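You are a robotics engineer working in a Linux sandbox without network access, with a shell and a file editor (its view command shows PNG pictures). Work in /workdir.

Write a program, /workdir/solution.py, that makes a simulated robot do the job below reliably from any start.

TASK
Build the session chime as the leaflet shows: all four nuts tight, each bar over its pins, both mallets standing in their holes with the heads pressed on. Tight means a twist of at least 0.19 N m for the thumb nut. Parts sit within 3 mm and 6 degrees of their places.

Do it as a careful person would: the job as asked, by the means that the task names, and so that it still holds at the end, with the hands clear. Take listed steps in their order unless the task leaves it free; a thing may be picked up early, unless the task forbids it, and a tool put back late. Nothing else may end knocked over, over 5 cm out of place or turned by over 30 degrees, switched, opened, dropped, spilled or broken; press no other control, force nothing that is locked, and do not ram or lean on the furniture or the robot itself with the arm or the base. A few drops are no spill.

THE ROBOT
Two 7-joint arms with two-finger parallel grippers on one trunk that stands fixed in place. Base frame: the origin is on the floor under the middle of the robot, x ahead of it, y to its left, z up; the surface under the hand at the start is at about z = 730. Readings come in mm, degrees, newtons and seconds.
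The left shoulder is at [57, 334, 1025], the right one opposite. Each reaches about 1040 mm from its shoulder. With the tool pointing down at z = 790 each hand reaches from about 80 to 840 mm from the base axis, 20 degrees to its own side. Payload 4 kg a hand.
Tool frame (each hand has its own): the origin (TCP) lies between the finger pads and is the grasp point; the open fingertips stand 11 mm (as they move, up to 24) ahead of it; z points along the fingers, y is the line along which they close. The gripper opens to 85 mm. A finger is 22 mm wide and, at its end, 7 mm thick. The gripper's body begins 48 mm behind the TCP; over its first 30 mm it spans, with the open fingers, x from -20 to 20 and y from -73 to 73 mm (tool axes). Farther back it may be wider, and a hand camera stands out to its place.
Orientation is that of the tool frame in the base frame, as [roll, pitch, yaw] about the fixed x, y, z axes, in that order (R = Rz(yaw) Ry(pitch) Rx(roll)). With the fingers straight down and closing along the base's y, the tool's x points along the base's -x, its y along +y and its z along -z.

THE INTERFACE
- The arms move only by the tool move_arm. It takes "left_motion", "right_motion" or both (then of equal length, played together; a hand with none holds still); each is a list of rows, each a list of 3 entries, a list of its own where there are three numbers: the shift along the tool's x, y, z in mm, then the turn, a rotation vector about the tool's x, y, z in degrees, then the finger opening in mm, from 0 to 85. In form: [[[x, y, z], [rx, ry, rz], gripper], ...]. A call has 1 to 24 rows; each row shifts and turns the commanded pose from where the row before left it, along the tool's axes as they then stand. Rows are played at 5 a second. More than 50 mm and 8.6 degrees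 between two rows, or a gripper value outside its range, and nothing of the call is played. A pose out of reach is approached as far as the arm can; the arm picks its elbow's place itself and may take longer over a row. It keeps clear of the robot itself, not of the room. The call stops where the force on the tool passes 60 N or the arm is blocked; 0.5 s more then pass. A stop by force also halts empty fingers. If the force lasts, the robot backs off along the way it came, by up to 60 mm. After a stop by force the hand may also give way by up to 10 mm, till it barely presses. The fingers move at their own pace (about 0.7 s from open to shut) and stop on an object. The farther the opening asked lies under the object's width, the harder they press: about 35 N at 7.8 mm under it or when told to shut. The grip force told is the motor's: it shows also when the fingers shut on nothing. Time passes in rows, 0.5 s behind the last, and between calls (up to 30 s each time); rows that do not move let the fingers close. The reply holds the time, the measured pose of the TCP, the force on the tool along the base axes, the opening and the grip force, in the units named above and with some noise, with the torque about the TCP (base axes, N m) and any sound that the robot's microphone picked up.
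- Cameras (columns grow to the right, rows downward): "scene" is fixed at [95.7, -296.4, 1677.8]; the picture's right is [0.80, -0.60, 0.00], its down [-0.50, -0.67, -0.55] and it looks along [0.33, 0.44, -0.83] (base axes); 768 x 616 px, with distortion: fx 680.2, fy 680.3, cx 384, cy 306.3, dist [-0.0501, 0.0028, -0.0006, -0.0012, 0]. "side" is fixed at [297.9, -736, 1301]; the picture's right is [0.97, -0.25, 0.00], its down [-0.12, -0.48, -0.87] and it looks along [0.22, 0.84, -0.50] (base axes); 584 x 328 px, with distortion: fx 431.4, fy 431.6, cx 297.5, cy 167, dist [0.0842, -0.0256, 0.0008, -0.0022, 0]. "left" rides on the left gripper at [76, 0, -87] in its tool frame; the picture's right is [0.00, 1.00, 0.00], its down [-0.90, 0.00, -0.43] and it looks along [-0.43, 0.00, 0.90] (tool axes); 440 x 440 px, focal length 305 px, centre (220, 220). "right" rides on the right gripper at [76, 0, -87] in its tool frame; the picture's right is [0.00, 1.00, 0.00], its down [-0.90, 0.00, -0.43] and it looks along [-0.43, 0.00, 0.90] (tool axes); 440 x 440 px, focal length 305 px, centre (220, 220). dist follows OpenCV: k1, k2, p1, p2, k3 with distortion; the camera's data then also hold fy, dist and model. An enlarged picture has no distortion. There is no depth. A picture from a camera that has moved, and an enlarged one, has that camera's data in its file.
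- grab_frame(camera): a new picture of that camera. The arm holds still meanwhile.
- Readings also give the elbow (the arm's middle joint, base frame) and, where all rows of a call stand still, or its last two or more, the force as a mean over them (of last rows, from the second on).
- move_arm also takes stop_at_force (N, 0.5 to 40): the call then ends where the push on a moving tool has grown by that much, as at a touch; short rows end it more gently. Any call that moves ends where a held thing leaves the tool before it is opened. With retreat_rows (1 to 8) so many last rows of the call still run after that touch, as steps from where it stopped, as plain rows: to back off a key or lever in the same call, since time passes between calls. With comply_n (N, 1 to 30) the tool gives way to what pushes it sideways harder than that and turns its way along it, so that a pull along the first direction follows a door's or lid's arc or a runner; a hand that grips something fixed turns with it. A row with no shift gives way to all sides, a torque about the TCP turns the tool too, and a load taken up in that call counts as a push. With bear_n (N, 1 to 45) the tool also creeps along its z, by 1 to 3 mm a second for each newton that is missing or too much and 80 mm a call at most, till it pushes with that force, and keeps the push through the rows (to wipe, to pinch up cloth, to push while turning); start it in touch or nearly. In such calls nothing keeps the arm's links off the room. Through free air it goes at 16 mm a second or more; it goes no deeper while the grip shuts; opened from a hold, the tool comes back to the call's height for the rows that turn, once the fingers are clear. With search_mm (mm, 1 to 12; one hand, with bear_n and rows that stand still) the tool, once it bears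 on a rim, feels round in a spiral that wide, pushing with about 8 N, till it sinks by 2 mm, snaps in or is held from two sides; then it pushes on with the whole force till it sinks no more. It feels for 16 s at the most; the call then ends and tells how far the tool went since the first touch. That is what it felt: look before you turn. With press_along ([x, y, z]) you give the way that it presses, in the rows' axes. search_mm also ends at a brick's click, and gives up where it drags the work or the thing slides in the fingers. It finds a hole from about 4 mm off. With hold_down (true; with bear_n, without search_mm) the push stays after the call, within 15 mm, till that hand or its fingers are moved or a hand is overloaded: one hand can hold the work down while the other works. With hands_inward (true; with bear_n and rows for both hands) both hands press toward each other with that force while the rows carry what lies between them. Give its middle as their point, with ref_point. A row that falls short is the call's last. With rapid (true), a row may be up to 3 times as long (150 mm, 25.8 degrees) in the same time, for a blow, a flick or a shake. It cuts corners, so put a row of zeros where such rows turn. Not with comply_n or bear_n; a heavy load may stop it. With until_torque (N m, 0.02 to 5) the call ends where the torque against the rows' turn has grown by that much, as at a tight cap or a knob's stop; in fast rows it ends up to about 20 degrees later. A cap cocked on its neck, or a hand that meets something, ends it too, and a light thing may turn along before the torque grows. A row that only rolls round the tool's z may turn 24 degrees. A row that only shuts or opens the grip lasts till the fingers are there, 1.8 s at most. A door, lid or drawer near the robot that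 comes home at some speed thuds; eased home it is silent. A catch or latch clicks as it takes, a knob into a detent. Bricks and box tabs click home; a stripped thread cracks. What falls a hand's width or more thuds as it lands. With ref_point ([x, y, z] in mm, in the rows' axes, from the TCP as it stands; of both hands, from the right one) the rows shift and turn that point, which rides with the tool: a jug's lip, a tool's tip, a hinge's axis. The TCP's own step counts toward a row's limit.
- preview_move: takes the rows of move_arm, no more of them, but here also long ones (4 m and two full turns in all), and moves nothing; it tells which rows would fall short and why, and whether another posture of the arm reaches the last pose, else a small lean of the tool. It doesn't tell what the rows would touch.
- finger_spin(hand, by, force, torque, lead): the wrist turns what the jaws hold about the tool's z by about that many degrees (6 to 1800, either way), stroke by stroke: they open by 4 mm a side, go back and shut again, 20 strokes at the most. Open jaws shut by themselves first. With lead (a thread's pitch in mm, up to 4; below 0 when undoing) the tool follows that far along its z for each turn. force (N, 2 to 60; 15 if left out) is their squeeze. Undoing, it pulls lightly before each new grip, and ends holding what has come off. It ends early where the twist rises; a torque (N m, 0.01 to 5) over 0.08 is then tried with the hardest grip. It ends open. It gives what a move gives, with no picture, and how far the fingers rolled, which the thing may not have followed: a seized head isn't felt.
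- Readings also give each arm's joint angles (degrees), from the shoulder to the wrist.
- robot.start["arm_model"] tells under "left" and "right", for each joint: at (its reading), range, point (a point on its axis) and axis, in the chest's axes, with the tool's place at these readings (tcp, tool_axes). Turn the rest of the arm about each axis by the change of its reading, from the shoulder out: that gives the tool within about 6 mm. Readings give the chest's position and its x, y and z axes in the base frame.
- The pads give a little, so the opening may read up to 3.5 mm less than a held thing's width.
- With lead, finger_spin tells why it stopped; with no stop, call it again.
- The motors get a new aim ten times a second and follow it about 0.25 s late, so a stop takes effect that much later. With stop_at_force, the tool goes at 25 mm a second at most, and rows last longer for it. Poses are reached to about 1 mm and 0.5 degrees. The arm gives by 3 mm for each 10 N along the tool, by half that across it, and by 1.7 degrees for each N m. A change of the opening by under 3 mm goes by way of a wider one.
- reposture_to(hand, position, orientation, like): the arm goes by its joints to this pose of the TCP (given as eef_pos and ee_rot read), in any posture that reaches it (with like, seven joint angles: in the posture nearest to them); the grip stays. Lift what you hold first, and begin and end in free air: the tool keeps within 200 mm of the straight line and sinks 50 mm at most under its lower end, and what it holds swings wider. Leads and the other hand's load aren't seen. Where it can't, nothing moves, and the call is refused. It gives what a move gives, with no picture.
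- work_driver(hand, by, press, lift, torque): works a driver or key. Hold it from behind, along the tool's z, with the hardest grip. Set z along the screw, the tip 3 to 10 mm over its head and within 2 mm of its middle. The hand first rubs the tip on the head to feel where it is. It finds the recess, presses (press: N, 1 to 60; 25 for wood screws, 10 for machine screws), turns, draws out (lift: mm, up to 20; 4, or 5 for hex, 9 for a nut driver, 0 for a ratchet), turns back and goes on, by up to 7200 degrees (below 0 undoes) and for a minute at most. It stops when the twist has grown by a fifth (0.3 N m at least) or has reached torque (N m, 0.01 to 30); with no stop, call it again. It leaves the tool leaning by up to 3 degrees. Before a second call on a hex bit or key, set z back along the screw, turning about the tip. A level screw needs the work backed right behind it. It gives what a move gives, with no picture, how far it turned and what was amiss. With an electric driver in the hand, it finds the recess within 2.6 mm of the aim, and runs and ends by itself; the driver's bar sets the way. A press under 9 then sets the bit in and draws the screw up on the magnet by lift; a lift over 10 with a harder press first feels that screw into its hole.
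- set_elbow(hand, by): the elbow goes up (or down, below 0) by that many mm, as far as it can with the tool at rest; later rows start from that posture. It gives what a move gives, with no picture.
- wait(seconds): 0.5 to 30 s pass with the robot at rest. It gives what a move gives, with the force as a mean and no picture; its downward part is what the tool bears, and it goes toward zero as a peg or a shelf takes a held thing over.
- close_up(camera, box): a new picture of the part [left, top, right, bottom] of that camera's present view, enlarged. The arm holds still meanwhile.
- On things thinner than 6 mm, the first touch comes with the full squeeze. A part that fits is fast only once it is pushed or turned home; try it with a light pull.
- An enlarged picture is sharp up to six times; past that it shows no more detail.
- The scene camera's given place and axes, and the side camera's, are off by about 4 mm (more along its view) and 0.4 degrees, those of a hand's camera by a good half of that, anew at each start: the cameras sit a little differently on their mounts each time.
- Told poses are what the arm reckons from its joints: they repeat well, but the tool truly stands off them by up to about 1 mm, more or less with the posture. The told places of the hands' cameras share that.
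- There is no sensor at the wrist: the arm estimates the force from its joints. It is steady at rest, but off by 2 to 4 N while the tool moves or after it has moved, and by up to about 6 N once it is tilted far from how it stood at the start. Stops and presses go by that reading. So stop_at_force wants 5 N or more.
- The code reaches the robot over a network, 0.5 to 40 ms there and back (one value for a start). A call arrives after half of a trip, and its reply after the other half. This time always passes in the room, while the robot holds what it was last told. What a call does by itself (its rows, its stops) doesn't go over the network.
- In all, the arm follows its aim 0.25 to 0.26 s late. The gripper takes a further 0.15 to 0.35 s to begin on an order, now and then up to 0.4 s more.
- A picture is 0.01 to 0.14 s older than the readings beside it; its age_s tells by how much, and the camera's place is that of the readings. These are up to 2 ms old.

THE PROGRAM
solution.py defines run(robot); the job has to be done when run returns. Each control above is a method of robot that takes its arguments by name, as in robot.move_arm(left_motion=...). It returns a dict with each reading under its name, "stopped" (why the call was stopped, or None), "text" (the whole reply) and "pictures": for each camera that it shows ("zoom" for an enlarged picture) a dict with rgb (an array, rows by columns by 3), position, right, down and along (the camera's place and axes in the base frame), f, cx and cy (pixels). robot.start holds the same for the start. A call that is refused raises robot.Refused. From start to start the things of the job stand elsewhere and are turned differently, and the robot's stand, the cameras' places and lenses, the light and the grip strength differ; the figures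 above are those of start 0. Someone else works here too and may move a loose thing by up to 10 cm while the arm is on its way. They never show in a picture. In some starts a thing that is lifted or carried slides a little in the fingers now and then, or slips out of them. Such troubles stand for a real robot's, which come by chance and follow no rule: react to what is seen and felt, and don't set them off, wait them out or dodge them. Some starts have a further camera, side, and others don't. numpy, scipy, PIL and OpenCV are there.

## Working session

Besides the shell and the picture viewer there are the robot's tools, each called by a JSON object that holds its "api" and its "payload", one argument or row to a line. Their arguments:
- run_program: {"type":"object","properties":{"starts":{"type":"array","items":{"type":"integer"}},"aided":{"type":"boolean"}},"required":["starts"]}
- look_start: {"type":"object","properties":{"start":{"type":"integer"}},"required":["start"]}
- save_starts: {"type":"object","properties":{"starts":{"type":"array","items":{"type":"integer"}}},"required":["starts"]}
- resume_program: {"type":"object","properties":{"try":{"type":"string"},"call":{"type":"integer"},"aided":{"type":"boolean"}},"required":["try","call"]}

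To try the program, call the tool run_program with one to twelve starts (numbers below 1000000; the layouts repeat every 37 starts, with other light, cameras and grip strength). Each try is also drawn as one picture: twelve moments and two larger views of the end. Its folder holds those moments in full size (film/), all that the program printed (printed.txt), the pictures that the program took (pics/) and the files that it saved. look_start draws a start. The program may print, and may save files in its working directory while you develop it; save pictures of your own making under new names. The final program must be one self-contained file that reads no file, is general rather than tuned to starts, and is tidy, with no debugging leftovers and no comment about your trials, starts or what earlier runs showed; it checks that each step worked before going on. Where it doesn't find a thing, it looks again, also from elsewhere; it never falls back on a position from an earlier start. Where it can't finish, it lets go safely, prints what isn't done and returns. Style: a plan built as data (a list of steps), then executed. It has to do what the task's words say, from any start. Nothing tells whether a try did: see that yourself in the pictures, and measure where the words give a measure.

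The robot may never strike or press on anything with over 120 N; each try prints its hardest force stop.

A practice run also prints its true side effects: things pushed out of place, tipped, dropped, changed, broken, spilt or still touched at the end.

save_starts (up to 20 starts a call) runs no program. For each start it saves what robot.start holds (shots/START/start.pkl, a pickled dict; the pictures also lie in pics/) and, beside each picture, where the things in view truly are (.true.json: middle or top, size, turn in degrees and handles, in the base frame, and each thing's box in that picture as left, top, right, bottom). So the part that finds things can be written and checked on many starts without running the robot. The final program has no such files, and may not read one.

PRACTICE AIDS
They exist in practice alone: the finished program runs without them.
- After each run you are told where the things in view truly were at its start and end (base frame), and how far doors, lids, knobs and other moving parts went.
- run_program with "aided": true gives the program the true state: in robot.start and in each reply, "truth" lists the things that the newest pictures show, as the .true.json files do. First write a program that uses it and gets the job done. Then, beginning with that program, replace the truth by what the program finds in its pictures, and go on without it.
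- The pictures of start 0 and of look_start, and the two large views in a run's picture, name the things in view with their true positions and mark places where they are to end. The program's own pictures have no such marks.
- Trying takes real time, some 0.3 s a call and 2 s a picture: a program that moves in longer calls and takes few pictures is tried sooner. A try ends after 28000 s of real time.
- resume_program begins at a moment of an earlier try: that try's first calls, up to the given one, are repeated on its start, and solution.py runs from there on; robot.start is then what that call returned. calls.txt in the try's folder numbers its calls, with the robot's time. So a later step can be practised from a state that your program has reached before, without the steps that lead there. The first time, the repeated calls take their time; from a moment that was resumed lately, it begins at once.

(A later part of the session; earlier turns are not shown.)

```bash
cd /workdir && cat /tmp/a.txt | tail -120 && wc -l src/*.py && ls
```

```text
028_start77 0.96@876,119,0 0.95@876,-610,0 0.57@198,61,0 0.48@197,319,0 0.46@197,295,0
023_start38 0.83@767,49,-1 0.64@989,481,0 0.41@995,-406,3 0.31@986,410,-6 0.30@800,37,7
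023_start39 0.82@876,14,-1 0.44@200,235,0 0.43@200,368,0 0.43@192,-299,-5 0.37@199,458,1
023_start41 0.79@1034,368,0 0.75@814,-62,-2 0.50@203,-221,0 0.45@199,65,0 0.40@197,287,0
023_start42 0.73@760,-44,-1 0.69@985,395,0 0.52@1003,-556,3 0.36@1007,-281,-5 0.29@1034,-17,-5
023_start47 0.58@831,10,-1 0.48@195,-300,0 0.44@201,230,0 0.35@200,458,0 0.35@200,-24,-1
023_start51 0.76@823,-33,-2 0.54@201,74,0 0.41@202,309,0 0.30@882,-49,-2 0.30@857,-43,8
023_start52 0.78@1044,-303,0 0.55@813,80,3 0.44@193,339,0 0.38@199,98,2 0.25@1016,274,-9
023_start55 0.73@992,365,0 0.70@761,-71,-1 0.32@791,-76,9 0.28@1035,-89,-1 0.28@1008,122,6
024_start40 0.87@876,122,1 0.53@195,379,0 0.52@195,63,0 0.47@195,303,0 0.47@195,-200,-1
024_start43 0.72@768,58,1 0.62@991,489,0 0.45@994,-390,3 0.32@733,61,-7 0.31@994,-240,-2
024_start44 0.81@771,-81,-1 0.67@986,341,0 0.33@1011,-335,-8 0.31@1008,-592,6 0.30@802,-86,8
024_start46 0.75@783,11,0 0.67@987,449,0 0.45@1002,-453,4 0.28@813,3,8 0.27@989,-312,5
024_start48 0.71@991,361,0 0.68@991,399,0 0.66@764,-61,-4 0.38@996,-285,-3 0.35@985,269,-6
024_start49 0.76@771,-14,0 0.69@993,-438,0 0.67@992,438,0 0.32@988,311,-6 0.29@794,-28,6
024_start50 0.77@814,3,-3 0.56@197,72,0 0.53@196,351,0 0.51@196,325,0 0.46@197,-187,0
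024_start53 0.94@775,17,1 0.70@988,478,0 0.50@998,-442,3 0.32@790,6,6 0.30@1011,-247,-8
025_start1 0.68@991,499,0 0.68@766,45,-2 0.42@1005,-406,4 0.37@1002,-253,-3 0.29@798,35,7
025_start14 0.77@1036,399,0 0.65@822,-29,-1 0.54@202,-220,0 0.53@198,65,0 0.44@197,324,0
025_start15 0.74@815,85,2 0.65@197,99,0 0.59@197,-162,0 0.50@197,316,0 0.29@944,63,-2
025_start17 0.83@823,-72,4 0.78@1040,366,0 0.59@199,56,0 0.58@199,-196,0 0.49@199,282,0
025_start18 0.81@759,-67,0 0.72@989,368,0 0.31@994,-358,-3 0.29@792,-70,8 0.28@1035,-63,1
025_start2 0.94@880,15,0 0.58@203,-19,0 0.58@203,-303,0 0.54@202,235,0 0.43@199,452,1
025_start4 0.95@814,-60,-2 0.78@1043,370,0 0.56@201,56,0 0.49@199,308,0 0.30@873,-88,1
025_start5 0.95@761,-42,-1 0.71@991,401,0 0.36@993,-345,-2 0.31@999,213,3 0.29@792,-50,7
026_start14 0.76@1036,399,0 0.72@822,-29,-1 0.53@202,-219,0 0.52@199,65,0 0.45@197,324,0
026_start2 0.90@880,15,0 0.60@204,-339,1 0.57@203,-19,0 0.54@201,238,0 0.46@199,453,1
026_start3 0.80@878,123,0 0.41@202,331,0 0.39@198,-160,-1 0.34@200,104,-1 0.30@946,95,1
026_start4 0.94@814,-60,-2 0.77@1043,369,0 0.60@201,84,0 0.49@199,330,0 0.29@872,-88,1
026_start44 0.81@771,-81,-1 0.68@986,340,0 0.37@1013,-315,-9 0.35@1008,-604,6 0.31@802,-87,8
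026_start46 0.82@783,11,0 0.67@987,446,0 0.45@1002,-453,3 0.29@902,-9,-3 0.27@815,3,8
026_start49 0.75@771,-14,0 0.69@994,-438,0 0.67@992,438,0 0.33@988,310,-6 0.28@893,5,-3
026_start54 0.84@1034,365,0 0.60@201,-184,0 0.59@201,72,0 0.52@200,352,0 0.47@200,310,0
027_start2 0.96@879,15,0 0.61@203,-319,0 0.56@203,-24,0 0.53@202,235,0 0.40@199,452,1
027_start3 0.79@878,122,0 0.41@199,-161,-1 0.40@200,95,-1 0.39@201,333,0 0.30@947,95,1
027_start4 0.96@814,-60,-2 0.80@1043,370,0 0.60@202,54,0 0.44@199,307,0 0.28@873,-88,0
027_start42 0.69@985,395,0 0.63@757,-44,-1 0.42@1003,-557,3 0.34@1000,-346,-3 0.31@1034,-92,-3
027_start54 0.82@1034,366,0 0.57@201,69,0 0.57@201,-185,0 0.51@200,352,0 0.47@200,309,0
027_start7 0.85@774,-80,-1 0.68@989,343,0 0.30@805,-85,8 0.30@736,-72,-10 0.27@893,-76,-3
027_start8 0.86@769,68,1 0.61@995,497,0 0.42@1002,-367,3 0.37@1001,-274,-2 0.28@888,40,-3
027_start9 0.74@992,442,0 0.73@781,10,0 0.48@1000,-454,3 0.28@816,-5,9 0.26@908,-15,-1
028_start47 0.55@831,10,-1 0.46@194,-321,0 0.43@201,235,0 0.36@200,456,0 0.29@200,-15,0
028_start56 0.91@764,40,4 0.77@995,555,0 0.39@1002,-402,3 0.35@790,34,5 0.27@881,29,2
028_start76 0.97@879,18,0 0.61@203,56,0 0.59@204,-193,0 0.50@202,295,0 0.38@210,89,3
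028_start77 0.96@876,119,0 0.95@876,-610,0 0.57@198,61,0 0.48@197,319,0 0.46@197,295,0
028_start85 0.80@760,-60,-4 0.71@993,362,0 0.67@993,385,0 0.34@985,260,-6 0.31@997,-282,-4
028_start86 0.82@773,-12,0 0.65@992,431,0 0.46@999,-489,3 0.36@999,-356,-3 0.28@893,12,-3
028_start87 0.63@813,3,-4 0.53@190,-299,0 0.46@196,351,0 0.41@196,241,0 0.34@196,477,1
028_start90 0.74@772,17,1 0.70@994,497,0 0.62@994,447,0 0.46@1001,-444,3 0.33@786,13,5
   424 src/a_core.py
   318 src/b_vision.py
   261 src/c_parts.py
   323 src/d_find.py
    34 src/dev.py
   306 src/e_plan.py
   792 src/f_job.py
    24 src/x_collect.py
    47 src/x_drop.py
    29 src/x_fast.py
    11 src/x_hand.py
     1 src/x_none.py
    14 src/x_pink.py
    63 src/x_right.py
   123 src/x_try.py
  2770 total
__pycache__
ba.py
bc.py
cal.pkl
cx.py
cy.py
dg.py
dr.py
dv.py
ed.py
ev.py
exp0.py
fin
lg
m2.py
mk
mon.txt
mont.py
pics
pk.py
runs
shots
solution.py
src
src_v1
src_v2
src_v3
src_v4
src_v5
src_v6
src_v7
src_v8
start0
t1.py
t10.py
t11.py
t12.py
t13.py
t14.py
t15.py
t16.py
t17.py
t18.py
t19.py
t2.py
t20.py
t21.py
t22.py
t23.py
t24.py
t25.py
t26.py
t27.py
t28.py
t29.py
t3.py
t30.py
t31.py
t32.py
t33.py
t34.py
t35.py
t36.py
t37.py
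t38.py
t39.py
t4.py
t40.py
t41.py
t42.py
t43.py
t44.py
t45.py
t46.py
t47.py
t48.py
t5.py
t50.py
t51.py
t52.py
t53.py
t54.py
t55.py
t56.py
t57.py
t58.py
t59.py
t6.py
t60.py
t61.py
t62.py
t63.py
t64.py
t65.py
t66.py
t67.py
t68.py
t69.py
t7.py
t70.py
t8.py
t9.py
topv.py
tr.py
unused.py
v
```

```bash
cd /workdir && cat src/a_core.py src/d_find.py
```

```text
"""Builds the session chime: rails, thumb nuts, bars, mallet sticks and heads.

Lengths are in mm, angles in degrees, poses are 4 x 4 matrices in the base frame.
"""
import contextlib
import functools
import itertools
import math
from collections import namedtuple

import cv2
import numpy as np
from scipy import ndimage, optimize
from scipy.spatial.transform import Rotation


class Trouble(Exception):
    """A step did not work out; it may be tried again."""


class BoxMoved(Trouble):
    """The box is not where it was last seen."""


class NoWay(Trouble):
    """The hand cannot get to a pose from where it stands."""


def note(*words):
    print(*words)


# ---------------------------------------------------------------- geometry

def vec(*values):
    return np.array(values, float)


UP = vec(0, 0, 1)


def unit(v):
    return v / np.maximum(np.linalg.norm(v, axis=-1, keepdims=True), 1e-9)


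def rot(vector):
    return cv2.Rodrigues(np.radians(np.asarray(vector, float)))[0]


def rotvec(R):
    return Rotation.from_matrix(R).as_rotvec(degrees=True)


def frame(position=(0, 0, 0), R=np.eye(3)):
    T = np.eye(4)
    T[:3, :3], T[:3, 3] = R, position
    return T


def flat(x, y, z, yaw=0.0):
    return frame((x, y, z), rot((0, 0, yaw)))


def inv(T):
    return frame(-T[:3, :3].T @ T[:3, 3], T[:3, :3].T)


def apply(T, points):
    return np.asarray(points, float) @ T[:3, :3].T + T[:3, 3]


def shifted(T, shift):
    return frame(T[:3, 3] + shift, T[:3, :3])


def backed(tool, distance):
    return tool @ frame((0, 0, -distance))


def heading(v):
    return math.degrees(math.atan2(v[1], v[0]))


def direction(angle):
    return vec(math.cos(math.radians(angle)), math.sin(math.radians(angle)), 0)


def wrap(angle, period=360.0):
    return (angle + period / 2) % period - period / 2


def angle_between(a, b):
    return np.degrees(np.arccos(np.clip(unit(a) @ unit(b), -1, 1)))


def swing(a, b):
    """The shortest turn that takes direction a to direction b, as a rotation vector."""
    return unit(np.cross(a, b)) * angle_between(a, b)


def tool_rotation(yaw, tilt=(0, 0, 0)):
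    """Fingers down with the camera toward yaw, then tilted by a level rotation vector."""
    return rot(tilt) @ rot((0, 0, yaw)) @ np.diag([1.0, -1.0, -1.0])


def yaw_and_tilt(R):
    tilt = swing(-UP, R[:, 2])
    return heading((rot(tilt).T @ R)[:, 0]), tilt


def lean(toward, angle):
    """The tilt that swings the fingers from straight down toward a heading."""
    return angle * direction(toward - 90)


# ---------------------------------------------------------------- blocks
# Solids are arrays with one row for each block: its middle, half sizes and rotation.

NOTHING = np.empty((0, 15))


def corners(xs, ys, zs):
    return np.array(list(itertools.product(xs, ys, zs)), float)


def block(xs, ys, zs):
    ends = np.array([xs, ys, zs], float)
    return np.r_[ends.mean(1), np.abs(ends[:, 1] - ends[:, 0]) / 2, np.eye(3).ravel()][None]


def posed(pose, blocks):
    turned = pose[:3, :3] @ blocks[:, 6:].reshape(-1, 3, 3)
    return np.hstack([apply(pose, blocks[:, :3]), blocks[:, 3:6], turned.reshape(-1, 9)])


def block_corners(blocks, margin=0.0):
    signs = corners((-1, 1), (-1, 1), (-1, 1))
    return blocks[:, None, :3] + np.einsum("nij,nkj->nki", blocks[:, 6:].reshape(-1, 3, 3),
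                                           signs * (blocks[:, None, 3:6] + margin))


def gap(these, those, enough=40.0):
    """A lower bound of the distance between two solids, negative where they overlap."""
    spread = lambda b: np.einsum("nij,nj->ni", np.abs(b[:, 6:].reshape(-1, 3, 3)), b[:, 3:6])
    apart = np.abs(these[:, None, :3] - those[:, :3]) - spread(these)[:, None] - spread(those)
    i, k = np.nonzero(apart.max(-1) < enough)
    if not len(i):
        return enough
    a, b = these[i], those[k]
    A, B, offset = a[:, 6:].reshape(-1, 3, 3), b[:, 6:].reshape(-1, 3, 3), b[:, :3] - a[:, :3]
    across = np.abs(A.transpose(0, 2, 1) @ B)
    on_a = np.abs(np.einsum("nij,ni->nj", A, offset)) - a[:, 3:6] - np.einsum("nij,nj->ni", across, b[:, 3:6])
    on_b = np.abs(np.einsum("nij,ni->nj", B, offset)) - b[:, 3:6] - np.einsum("nij,ni->nj", across, a[:, 3:6])
    return min(enough, np.hstack([on_a, on_b, apart[i, k]]).max(1).min())


def shaded(points, eye, blocks):
    """Which of the points a block hides from the eye."""
    middle, size = points.mean(0), np.ptp(points, axis=0).max() + 150
    blocks = blocks[np.linalg.norm(blocks[:, :3] - middle, axis=1) - np.linalg.norm(blocks[:, 3:6], axis=1) < size]
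    R, half = blocks[:, 6:].reshape(-1, 3, 3), blocks[:, 3:6] - 0.4
    start = np.einsum("nij,pni->pnj", R, points[:, None] - blocks[:, :3])
    way = np.einsum("nij,pi->pnj", R, eye - points) + 1e-9
    a, b = (-half - start) / way, (half - start) / way
    return (np.maximum(np.minimum(a, b).max(-1), 0.012) < np.maximum(a, b).min(-1)).any(1)


# ---------------------------------------------------------------- arms

ROW_SHIFT, ROW_TURN, CALL_ROWS = 40.0, 8.3, 24
UPPER_ARM, FOREARM, WRIST_TO_TCP = 421.0, 314.5, 309.5
NEAREST, ARM_SPAN, STEEPEST, STRAIGHTEST, MOST_BENT = 265.0, 728.0, 82.0, 7.0, 110.0
# Walls may stand beside the table, so elbows and hands keep within these distances from its middle.
ELBOW_ROOM, HAND_ROOM = 485.0, 560.0


class Posture(namedtuple("Posture", "stretch rise bend twist elbow leeway")):
    """stretch: from shoulder to wrist. rise: of the upper arm. bend and twist: of the last two joints.

    leeway: how much farther the arm may come across the front of the body.
    """

    def cramped(self):
        return self.stretch < NEAREST or self.rise > STEEPEST or self.bend < STRAIGHTEST

    def passable(self):
        return (NEAREST - 30 < self.stretch < ARM_SPAN + 6 and 0 < self.bend < MOST_BENT + 3 and self.leeway > -15
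                and abs(self.elbow[1]) < ELBOW_ROOM + 10)

    def near_wall(self):
        """Whether the elbow, which the arm places by itself, might swing out too far."""
        return abs(self.elbow[1]) > ELBOW_ROOM - 60 or self.stretch < NEAREST + 50


def fingertip(opening):
    """How far the fingertips stand ahead of the TCP."""
    return 24.0 - 57.0 * (0.998 - np.sqrt(1 - (opening / 114.0 - 0.087) ** 2))


class Arm:
    def __init__(self, robot, name):
        self.robot, self.name = robot, name
        start = robot.start
        model = start["arm_model"][name]
        chest = frame(start["chest position"], np.array(start["chest axes"]).T)
        self.shoulder = apply(chest, model["point"][1])
        self.side = 1 if name == "left" else -1
        self.ready = frame((500, 334 * self.side, 1080), tool_rotation(0))
        self.rest = frame((715, 420 * self.side, 1285), tool_rotation(0, lean(0, 60)))
        self.bias, self.sounds = np.zeros(3), ""
        self.read(start)
        self.aim = self.pose.copy()
        self.opening = 85.0
        self.told_mount = inv(self.pose) @ camera_frame(start["pictures"][name])
        self.focal = start["pictures"][name]["f"]
        self.mount_error, self.table_tone = np.eye(4), None
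        self.setbacks = []

    def read(self, reply):
        get = lambda key: np.array(reply[f"{self.name}_{key}"], float)
        self.pose = frame(get("eef_pos") - self.bias,
                          Rotation.from_euler("xyz", get("ee_rot"), degrees=True).as_matrix())
        self.force = get("ft_force")  # dev
        self.joints, self.elbow, self.width = get("joint angles"), get("elbow"), float(get("grip_width"))
        self.stopped, self.text, self.reply = reply["stopped"], reply["text"], reply
        self.sounds += "".join(line for line in self.text.splitlines() if line.startswith("heard"))

    def send(self, control, **arguments):
        try:
            self.read(getattr(self.robot, control)(**arguments))
        except self.robot.Refused as refusal:
            raise Trouble(f"{control} was refused: {refusal}") from refusal

    @property
    def position(self):
        return self.pose[:3, 3]

    def correct(self, error):
        """Takes a measured error out of the arm's readings."""
        self.bias = self.bias + error
        self.pose, self.aim = shifted(self.pose, -error), shifted(self.aim, -error)

    def resting(self):
        return np.linalg.norm(self.position - self.rest[:3, 3]) < 15

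    def posture(self, pose):
        """How the arm stands at the pose with its elbow up."""
        wrist = pose[:3, 3] - WRIST_TO_TCP * pose[:3, 2] - self.shoulder
        stretch, out = math.hypot(*wrist), direction(heading(wrist))
        spread = (UPPER_ARM ** 2 + stretch ** 2 - FOREARM ** 2) / (2 * UPPER_ARM * stretch)
        rise = math.asin(wrist[2] / stretch) + math.acos(min(spread, 1))
        elbow = UPPER_ARM * (math.cos(rise) * out + math.sin(rise) * UP)
        x, y, z = (wrist - elbow) @ pose[:3, :3]
        inward = pose[:3, :3] @ vec(y, -x, 0) @ vec(-out[1], out[0], 0)
        hinge = vec(y, -x, 0) * np.sign(inward)
        elbow, wrist = self.shoulder + elbow, self.shoulder + wrist
        return Posture(stretch, math.degrees(rise), math.degrees(math.atan2(inward, z)),
                       math.degrees(math.atan2(hinge[0], -hinge[1])), elbow,
                       min(self.side * elbow[1] - 5, max(self.side * wrist[1] - 150, wrist[0] - 230)))

    def reaches(self, pose, margin=0.0):
        posture = self.posture(pose)
        return (posture.stretch < ARM_SPAN - margin and posture.bend < MOST_BENT and posture.leeway > 0
                and abs(posture.elbow[1]) < ELBOW_ROOM and not posture.cramped())

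    def azimuth(self, point):
        return heading(point - self.shoulder)

    def twist(self, pose):
        return self.posture(pose).twist

    def present_twist(self, pose):
        """The twist at a pose on the present way, which may lie past half a turn."""
        if abs(wrap(self.twist(pose) - self.twist(self.pose))) > 20:
            return self.twist(pose)
        by_joint = -self.side * self.joints[6]
        return by_joint + wrap(self.twist(pose) - by_joint)

    def path(self, start, goal, step=ROW_SHIFT):
        """Poses on the straight line to the goal; the wrist turns through the middle of its range."""
        (yaw0, tilt0), (yaw1, tilt1) = yaw_and_tilt(start[:3, :3]), yaw_and_tilt(goal[:3, :3])
        turn = wrap(yaw1 - yaw0)
        if abs(turn) > 20:
            turn += 360 * round((self.twist(goal) - self.present_twist(start) - turn) / 360)
        shift = goal[:3, 3] - start[:3, 3]
        count = int(np.ceil(max(1e-3, np.linalg.norm(shift) / step,
                                np.hypot(turn, np.linalg.norm(tilt1 - tilt0)) / (ROW_TURN - 0.3))))
        return [frame(start[:3, 3] + s * shift, tool_rotation(yaw0 + s * turn, tilt0 + s * (tilt1 - tilt0)))
                for s in np.arange(1, count + 1) / count]

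    def rows(self, poses):
        rows, last = [], self.aim
        for pose in poses:
            step = inv(last) @ pose
            rows.append([step[:3, 3].tolist(), rotvec(step[:3, :3]).tolist(), float(self.opening)])
            last = pose
        return rows

    def play(self, poses, **options):
        """Sends the poses as rows; False if the motion was stopped on the way."""
        wary = not options and len(poses) > 7 and any(self.posture(pose).near_wall() for pose in poses)
        size = 4 if wary else CALL_ROWS
        for first in range(0, len(poses), size):
            if wary:
                self.raise_elbow()
            part = poses[first:first + size]
            self.send("move_arm", **{f"{self.name}_motion": self.rows(part)}, **options)
            self.aim = self.pose.copy() if self.stopped or "commanded pose" in self.text else part[-1]
            trace(self, options)
            if self.stopped or "out of reach" in self.text and first + size < len(poses):
                return False
        return True

    def route(self, goals, step=ROW_SHIFT):
        poses, last = [], self.aim
        for goal in goals:
            poses += self.path(last, goal, step)[:-1] + [goal, goal]
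            last = goal
        return poses

    def come_to(self, poses):
        """Plays the poses in free air and lets the hand come to rest at the last."""
        arrived = self.play(poses + [poses[-1]])
        if arrived and np.linalg.norm(self.position - poses[-1][:3, 3]) > 4:
            arrived = self.play([poses[-1]] * 6)
        off = inv(poses[-1]) @ self.pose
        distance, turn = np.linalg.norm(off[:3, 3]), rotvec(off[:3, :3])
        if not arrived or distance > 8 or np.linalg.norm(turn) > 3:
            log("SHORT", show(off), extra(self.text))  # dev
            self.aim = self.pose.copy()
            self.setbacks.append(poses[-1])
            if self.stopped:
                raise Trouble(f"the {self.name} arm was stopped ({self.stopped})")
            raise NoWay(f"the {self.name} arm fell short")
        self.aim = self.aim @ frame((0.9 if distance > 1.2 else 0.4) * off[:3, 3], rot(0.4 * turn))

    def go(self, *goals, opening=None, step=ROW_SHIFT):
        if opening is not None:
            self.opening = opening
        self.come_to(self.route(goals, step))

    def settle(self, goal, points, tolerance=0.45):
        """Goes to the goal and corrects till the points, given in the tool's frame, stand over their places."""
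        self.go(goal, step=15)
        for attempt in range(6):
            miss = (apply(goal, points) - apply(self.pose, points))
            turn = rotvec(goal[:3, :3] @ self.pose[:3, :3].T)
            askew = attempt < 3 and abs(turn[2]) > 0.3 and np.linalg.norm(miss[0, :2] - miss[-1, :2]) > 2 * tolerance
            if np.linalg.norm(miss.mean(0)[:2]) < tolerance and not askew:
                return
            aim = frame(self.aim[:3, 3] + 0.8 * miss.mean(0), rot(0.8 * turn[2] * askew * UP) @ self.aim[:3, :3])
            self.come_to([shifted(aim, 2 * UP), aim, aim])

    def feel(self, shift, force=7.0, step=2.0):
        """Moves slowly by the shift; True if the hand touched something on the way."""
        goal = shifted(self.aim, shift)
        return not self.play(self.route([goal], step), stop_at_force=force)

    def close_in(self, goal):
        """Advances along the tool's axis to the goal's depth, or to just short of a touch near it."""
        short = lambda: (goal[:3, 3] - self.position) @ goal[:3, 2]
        for _ in range(3):
            if short() > 0.7 and self.feel(short() * goal[:3, 2], step=3):
                if short() > 2.5:
                    raise Trouble("the fingers met something on the way in")
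                self.go(backed(self.aim, 1.2))
                return

    def grip(self, opening):
        self.opening = opening
        self.play([self.aim])

    def call(self, control, **arguments):
        self.send(control, hand=self.name, **arguments)
        self.aim = self.pose.copy()
        trace(self, control)

    def raise_elbow(self):
        top = self.posture(self.pose).elbow
        swung_out = self.side * self.elbow[1] > max(self.side * top[1] + 15, ELBOW_ROOM - 35)
< truncated lines 381-475 >
...ides: pairs of contrast and pose."""
        like, reach = np.float32(np.clip(test(self.colour), 0, 1)), np.hypot(length, width) // (2 * CELL) + 1
        x, y = np.meshgrid(*[np.arange(-reach, reach + 1) * CELL] * 2)
        best, turn = np.zeros(like.shape, np.float32), np.zeros(like.shape)
        for yaw in yaws:
            c, s, _ = direction(yaw)
            inside = np.float32((abs(c * x + s * y) < length / 2) & (abs(c * y - s * x) < width / 2))
            mean = cv2.filter2D(like, -1, inside / inside.sum(), borderType=cv2.BORDER_CONSTANT)
            beside = [np.roll(mean, np.round(-1.25 * width / CELL * direction(yaw + side)[:2]).astype(int), (1, 0))
                      for side in sides]
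            contrast = mean - np.max(beside, axis=0)
            turn[contrast > best] = yaw
            best = np.maximum(best, contrast)
        places = []
        while len(places) < count and best.max() > 0.04:
            cell = np.unravel_index(best.argmax(), best.shape)
            places.append((float(best[cell]), flat(*self.points[cell], turn[cell])))
            offset = np.abs(apply(inv(places[-1][1]), self.points))
            best[(offset[..., 0] < max(0.6 * length, 20)) & (offset[..., 1] < max(0.6 * width, 20))] = 0
        return places

    def proposals(self, kind, count):
        if kind.round:
            return self.patches(kind.colour, 0.8 * kind.width, 0.8 * kind.width, [0], range(0, 360, 45), count)
        length, width, step = {RAIL: (248, 9, 2), BOX: (372, 123, 5)}.get(kind, (kind.length, kind.width, 7.5))
        return self.patches(kind.colour, length, width, np.arange(0, 180, step), (-90, 90), count)


def views_of(views, point, count=4):
    """The pictures that show the point largest."""
    showing = [view for view in views if view.sees(view.project(point[None]))[0]]
    return sorted(showing, key=lambda view: -view.scale(point))[:count]


def match(views, part, reach, step=1.0, hidden=()):
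    """Fits a part whose height and tilt are known, within reach of its pose."""
    kind, standing = part.kind, part.kind.round and abs(part.pose[2, 2]) > 0.97
    level = flat(*part.middle, heading(part.pose[:, 0]))
    attitude = inv(level) @ part.pose
    turn = 0 if standing else min(np.degrees(2 * reach / max(kind.length, kind.height)), 15)
    level, share = fit(views, turned(kind.edges, attitude), level, (reach, reach, 0, 0, 0, turn), step,
                       (reach, reach, 0.25, 0, 0, turn), hidden)
    return level @ attitude, share


def resting_heights(kind):
    """The heights at which the top of such a part may be found."""
    raised = [STICK_FOOT] if kind is STICK else [0, RACK_HEIGHT] if kind in BARS else [0]
    return [TABLE + kind.height + height for height in raised]


def find_box(views):
    """The box's pose; which end is which is left open."""
    fits = []
    for _, place in Chart(views, WORK_AREA, TABLE + BOX_HEIGHT).proposals(BOX, 2):
        for flip in (0, 180):
            near = views_of(views, place[:3, 3], 5)
            pose = sweep(near, box_edges, place @ flat(0, 0, 0, flip), (60, 28, 0, 0, 0, 8), 4)
            fits.append(match(near, Part(BOX, pose), 8, 2))
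    return best_of(fits)


def find_parts(views, area, wanted, taken):
    """Looks for as many parts of each kind as are wanted, except inside the blocks that are taken."""
    low = Chart(views, area, TABLE + 15)
    sightings = []
    for kind, count in wanted.items():
        chart = Chart(views, area, TABLE + STAND_HEIGHT + 4) if kind is STICK else low
        for contrast, place in chart.proposals(kind, count + (1 if kind in BARS else 12 if kind is STICK else 6)):
            near = views_of(views, place[:3, 3])
            stand = posed(flat(*place[:2, 3], TABLE), block((-20, 20), (-20, 20), (0, STAND_HEIGHT * (kind is STICK))))
            reach, step = (12, 2) if kind is RAIL else (6, 1.5)
            fits = [match(near, Part(kind, flat(*place[:2, 3], top, heading(place[:, 0]))), reach, step, stand)
                    for top in resting_heights(kind)]
            pose, share = best_of(fits)
            alone = 0.6 + 0.4 * low.bare_round(pose[:3, 3], 29) if kind in (NUT, HEAD) else 1
            sightings.append((share * alone * contrast ** 0.3, Part(kind, pose)))
    parts = []
    for merit, part in sorted(sightings, key=lambda sighting: -sighting[0]):
        others = np.vstack([taken] + [other.solid for other in parts])
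        missing = wanted[part.kind] - sum(other.kind is part.kind for other in parts)
        if merit > 0.3 and missing and gap(posed(part.pose, block((-4, 4), (-4, 4), (-20, 20))), others) > 0:
            parts.append(part)
            part.merit = merit  # dev
    find_parts.all = sightings  # dev
    return parts, low


def glimpses(views, area, kind, blinds):
    """Places, the likeliest first, where a part may lie. Each of the blinds is a solid that is ignored in its turn."""
    ranked = []
    for ignored in blinds:
        places = []
        for level in TABLE + vec(8, 24, 42, 58):
            chart = Chart(views, area, level, ignored)
            places += chart.proposals(kind, 6 if kind.round else 2)
            if kind is STICK:
                places += chart.patches(black, 70, 10, np.arange(0, 180, 10), (-90, 90), 5)
            if kind is RAIL:
                places += chart.patches(beech, 320, 14, np.arange(0, 180, 2), (-90, 90), 2)
        ranked += enumerate(place for _, place in sorted(places, key=lambda pair: -pair[0]))
    chosen = []
    for _, place in sorted(ranked, key=lambda pair: pair[0]):
        apart = [np.abs((inv(place) @ other)[:3, 3]) for other in chosen]
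        if on_bench(place[:3, 3]) and not any(x < 12 + kind.length / 6 and y < 12 and z < 20 for x, y, z in apart):
            chosen.append(place)
    return chosen


def on_bench(point):
    return point[0] > 215 and abs(point[1]) < HAND_ROOM - 70


def attitudes(kind):
    """The ways in which a fallen part may lie, as poses round what was glimpsed of it; and the spans to search."""
    middle = frame((0, 0, kind.height * (0.75 if kind is STICK else 0.5)))
    if kind is STICK:
        turns, spans = [(0, 0), *itertools.product((45, 60, 75, 90, 105, 120), (0, 180))], (14, 6, 14, 0, 7, 7)
    elif kind.round:
        turns, spans = [(0, 0), (180, 0), *itertools.product((45, 90), range(0, 360, 20))], (6, 6, 12, 0, 0, 0)
    elif kind is RAIL:
        turns, spans = itertools.product((0, -7, 7), (0, -35, 35, -90, 90, -120, 120)), (18, 6, 12, 0, 3.5, 2)
    else:
        turns, spans = itertools.product((0, -14, 14, -28, 28), (0, -30, 30, -60, 60, 90)), (12, 6, 12, 0, 7, 5)
    if kind.round:
        return [frame(R=rot((0, 0, yaw)) @ rot((0, tilt, 0))) @ middle for tilt, yaw in turns], spans
    return [frame(R=rot((0, pitch, 0)) @ rot((roll, 0, 0))) @ middle for pitch, roll in turns], spans


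# The blocks of all that is known to be on the table, and those of the kit's parts among them.
Things = namedtuple("Things", "solids parts")


def locate(views, kind, place, things):
    """The part as it lies, any way up, near the place; and the share of its edges found."""
    (poses, spans), starts = attitudes(kind), []
    step = 2 if kind in (NUT, HEAD) else 3
    tries = [(attitude, place, spans) for attitude in poses]
    if kind in (NUT, HEAD):
        on_table = flat(*place[:2, 3], TABLE + kind.height / 2)
        tries += [(attitude, on_table, (8, 8, 0, 0, 0, 0)) for attitude in poses[:2]]
    for attitude, guess, reach in tries:
        model = turned(kind.edges, attitude)
        level = sweep(views, model, guess, reach, step, things.solids)
        level, share = refine(views, model, level, (5, 5, 5, 15, 15, 15), 1.5 * step, things.solids, rounds=3)
        starts.append((level @ attitude, share))
    poses = [pose for pose, _ in sorted(starts, key=lambda start: -start[1])[:4]]
    if kind is RAIL:
        poses = [pose @ frame((pins * PIN_PITCH, 0, 0)) for pose in poses[:3] for pins in range(-2, 3)]
    return best_of(trace_part(views, kind, pose, things) for pose in poses)


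def standing(views, kind, places, things):
    """The best fits of the part as it would stand upright on whatever lies under each place."""
    tops, fits = block_corners(things.solids)[..., 2].max(1), []
    for place in places:
        point, near = vec(*place[:2, 3], TABLE), views_of(views, place[:3, 3], 3)
        column = posed(frame(point), block((-1, 1), (-1, 1), (0, 60)))
        ground = max([TABLE] + [top for top, solid in zip(tops, things.solids) if gap(column, solid[None]) < 0])
        if near:
            fits.append((*match(near, Part(kind, flat(*point[:2], ground + kind.height)), 9, 1.5, things.solids), near))
    fits.sort(key=lambda entry: -entry[1])
    return [trace_part(near, kind, pose, things) for pose, _, near in fits[:8]]


def trace_part(views, kind, pose, things):
    """Fits a fallen part in all its freedoms; its share is that in the two pictures that show it best."""
    pose, _ = refine(views, kind.edges, pose, (3, 3, 3, 8, 8, 0 if kind.round else 3), 2.5, things.solids)
    part = Part(kind, pose, strayed=True)
    if kind in (NUT, HEAD) and abs(pose[2, 2]) > 0.985:
        pose = frame(part.middle, rot((0, 0 if pose[2, 2] > 0 else 180, 0))) @ frame((0, 0, kind.height / 2))
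    part.pose, _ = refine(views, kind.edges, pose, (2, 2, 2, 0, 0, 0), 1.5, things.solids)
    shares = [refine([view], kind.edges, part.pose, (0.3, 0.3, 0.3, 0, 0, 0), 1.5, things.solids, rounds=3)[1]
              * looks_right(view, part) * min(1, exposure(view, part, things.solids) / 0.55) for view in views]
    return part, sum(sorted(shares)[-2:]) / 2 * plausible(part, things)


def exposure(view, part, solids):
    """The share of the part's edges in the picture that the solids leave in sight."""
    shown, every = (visible_edges(view, part.kind.edges, part.pose, hidden)[0][:, 7].sum() for hidden in (solids, ()))
    return shown / max(every, 1)


def looks_right(view, part):
    """How well the colours in the picture fit: a head is ivory, a stick's sleeve is darker than its shaft."""
    def colour(points):
        tones = sample(view.tone, view.project(apply(part.pose, points)))
        return (np.median(tones, axis=0) - view.arm.table_tone) @ OPPONENT.T

    if part.kind is HEAD:
        return np.clip(1.6 - math.dist(colour((HEAD.hull - HEAD_HEIGHT / 2 * UP) / 2)[1:], (-0.09, -0.14)) / 0.13, 0, 1)
    if part.kind is STICK:
        shaft, sleeve = (colour(np.outer(np.arange(top, top + 40, 2), -UP))[0] for top in (25, 80))
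        return np.clip((shaft - sleeve) / 0.45, 0, 1)
    return 1.0


def plausible(part, things):
    """1 if the part rests on something and does not stick in it, else less."""
    core = part.solid[:1]
    core[:, 3:6] *= 0.3
    floating = gap(part.solid, np.vstack([things.solids, TABLE_TOP])) > 5
    if floating or part.heights.min() < TABLE - 5 or gap(core, things.parts) < -1:
        return 0.0
    return 1.0 if gap(core, things.solids) > -1 else 0.75


def face_up(views, bar):
    """The bar's pose with its top on the face that bears the letters."""
    evidence, end = 0.0, bar.kind.length / 2
    for view, side in itertools.product(views, (1, -1)):
        facing = side * unit(view.camera[:3, 3] - bar.middle) @ bar.pose[:3, 2]
        letters = [corners(sign * (end - np.arange(5, 17)), np.arange(-4, 5), (min(side, 0) * BAR_HEIGHT,))
                   for sign in (1, -1)]
        pixels = [view.project(apply(bar.pose, points)) for points in letters]
        spreads = [sample(view.tone, spot).std(0).max() for spot in pixels if view.sees(spot).all()]
        if spreads and facing > 0.1:
            log("letters", side, "%.2f" % facing, np.round(spreads, 2))
            evidence += side * facing ** 2 * min(np.mean(spreads) - 0.1, 0.1)
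    return bar.pose if evidence >= 0 else bar.pose @ frame((0, 0, -BAR_HEIGHT), rot((180, 0, 0)))


def bore_down(views, head):
    """The head's pose with its underside at the end that shows the dark bore."""
    evidence = 0.0
    for view, side in itertools.product(views, (1, -1)):
        facing = side * unit(view.camera[:3, 3] - head.middle) @ head.pose[:3, 2]
        circles = [view.project(apply(head.pose, ring(0, 0, min(side, 0) * HEAD_HEIGHT, radius)[:, :3]))
                   for radius in (1.5, 6.2)]
        if facing > 0.35 and view.sees(circles[1]).all():
            inner, outer = (np.median(sample(view.tone, circle).mean(1)) for circle in circles)
            log("letters bore", side, "%.2f %.2f" % (facing, outer - inner))
            evidence += side * facing ** 2 * np.clip(0.2 - (outer - inner), -0.3, 0.2)
    return head.pose if evidence >= 0 else head.pose @ frame((0, 0, -HEAD_HEIGHT), rot((180, 0, 0)))


def find_leaflet(views, chart):
    half, fits = LEAFLET_WIDTH / 2, []
    for _, place in chart.patches(paper, LEAFLET_WIDTH, 40, range(81, 100, 3), [90], 7):
        guess = flat(*apply(place, (0, 20, 0))[:2], TABLE + 4, heading(place[:, 0]) - 90)
        pose = sweep(views, leaflet_edges, guess, (25, 35, 0, 0, 0, 3), 3)
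        fits.append(refine(views, leaflet_edges, pose, (5, 5, 1, 0, 0, 2), 4))
    pose, share = best_of(fits)
    if share < 0.5:
        return NOTHING
    board = block((0, 5), (-half, half), (0, LEAFLET_HEIGHT))
    foot = block((0, 200), (-half, half), (-4, 6))
    return np.vstack([posed(pose @ frame(R=rot((0, LEAFLET_LEAN, 0))), board), posed(pose, foot)])


def find_clutter(views, chart, known):
    """Blocks round whatever is neither table nor known, and the points of bare table."""
    odd = chart.odd & chart.seen
    explained = np.zeros(odd.shape, np.uint8)
    for points in block_corners(known):
        tall = points[:, 2].max() > TABLE + 200
        seen = [view.on_level(view.project(points), chart.points[0, 0, 2]) for view in views] if tall else []
        for outline_points in [points] + [np.clip(shadow, -3000, 3000) for shadow in seen]:
            chart.cover(explained, outline_points, 16)
    clutter = ndimage.binary_closing(odd, np.ones((3, 3))) & (explained == 0) & (chart.points[..., 0] > 290)
    clutter = ndimage.binary_opening(clutter, np.ones((8, 8)))
    labels, _ = ndimage.label(clutter)
    large = np.bincount(labels.ravel()) * CELL ** 2 > 110 ** 2
    blocks, tile = [NOTHING], 16
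    for i, k in itertools.product(range(0, odd.shape[0], tile), range(0, odd.shape[1], tile)):
        here = labels[i:i + tile, k:k + tile]
        if here.any():
            points = chart.points[i:i + tile, k:k + tile][here > 0]
            low, high = points.min(0) - 3, points.max(0) + 3
            height = 330 if large[here.max()] else 105
            blocks.append(block((low[0], high[0]), (low[1], high[1]), (TABLE, TABLE + height)))
    free = chart.seen & ~ndimage.binary_opening(odd & (explained == 0), np.ones((5, 5)))
    return np.vstack(blocks), chart.points[ndimage.distance_transform_edt(np.pad(free, 1))[1:-1, 1:-1] * CELL > 45]
```

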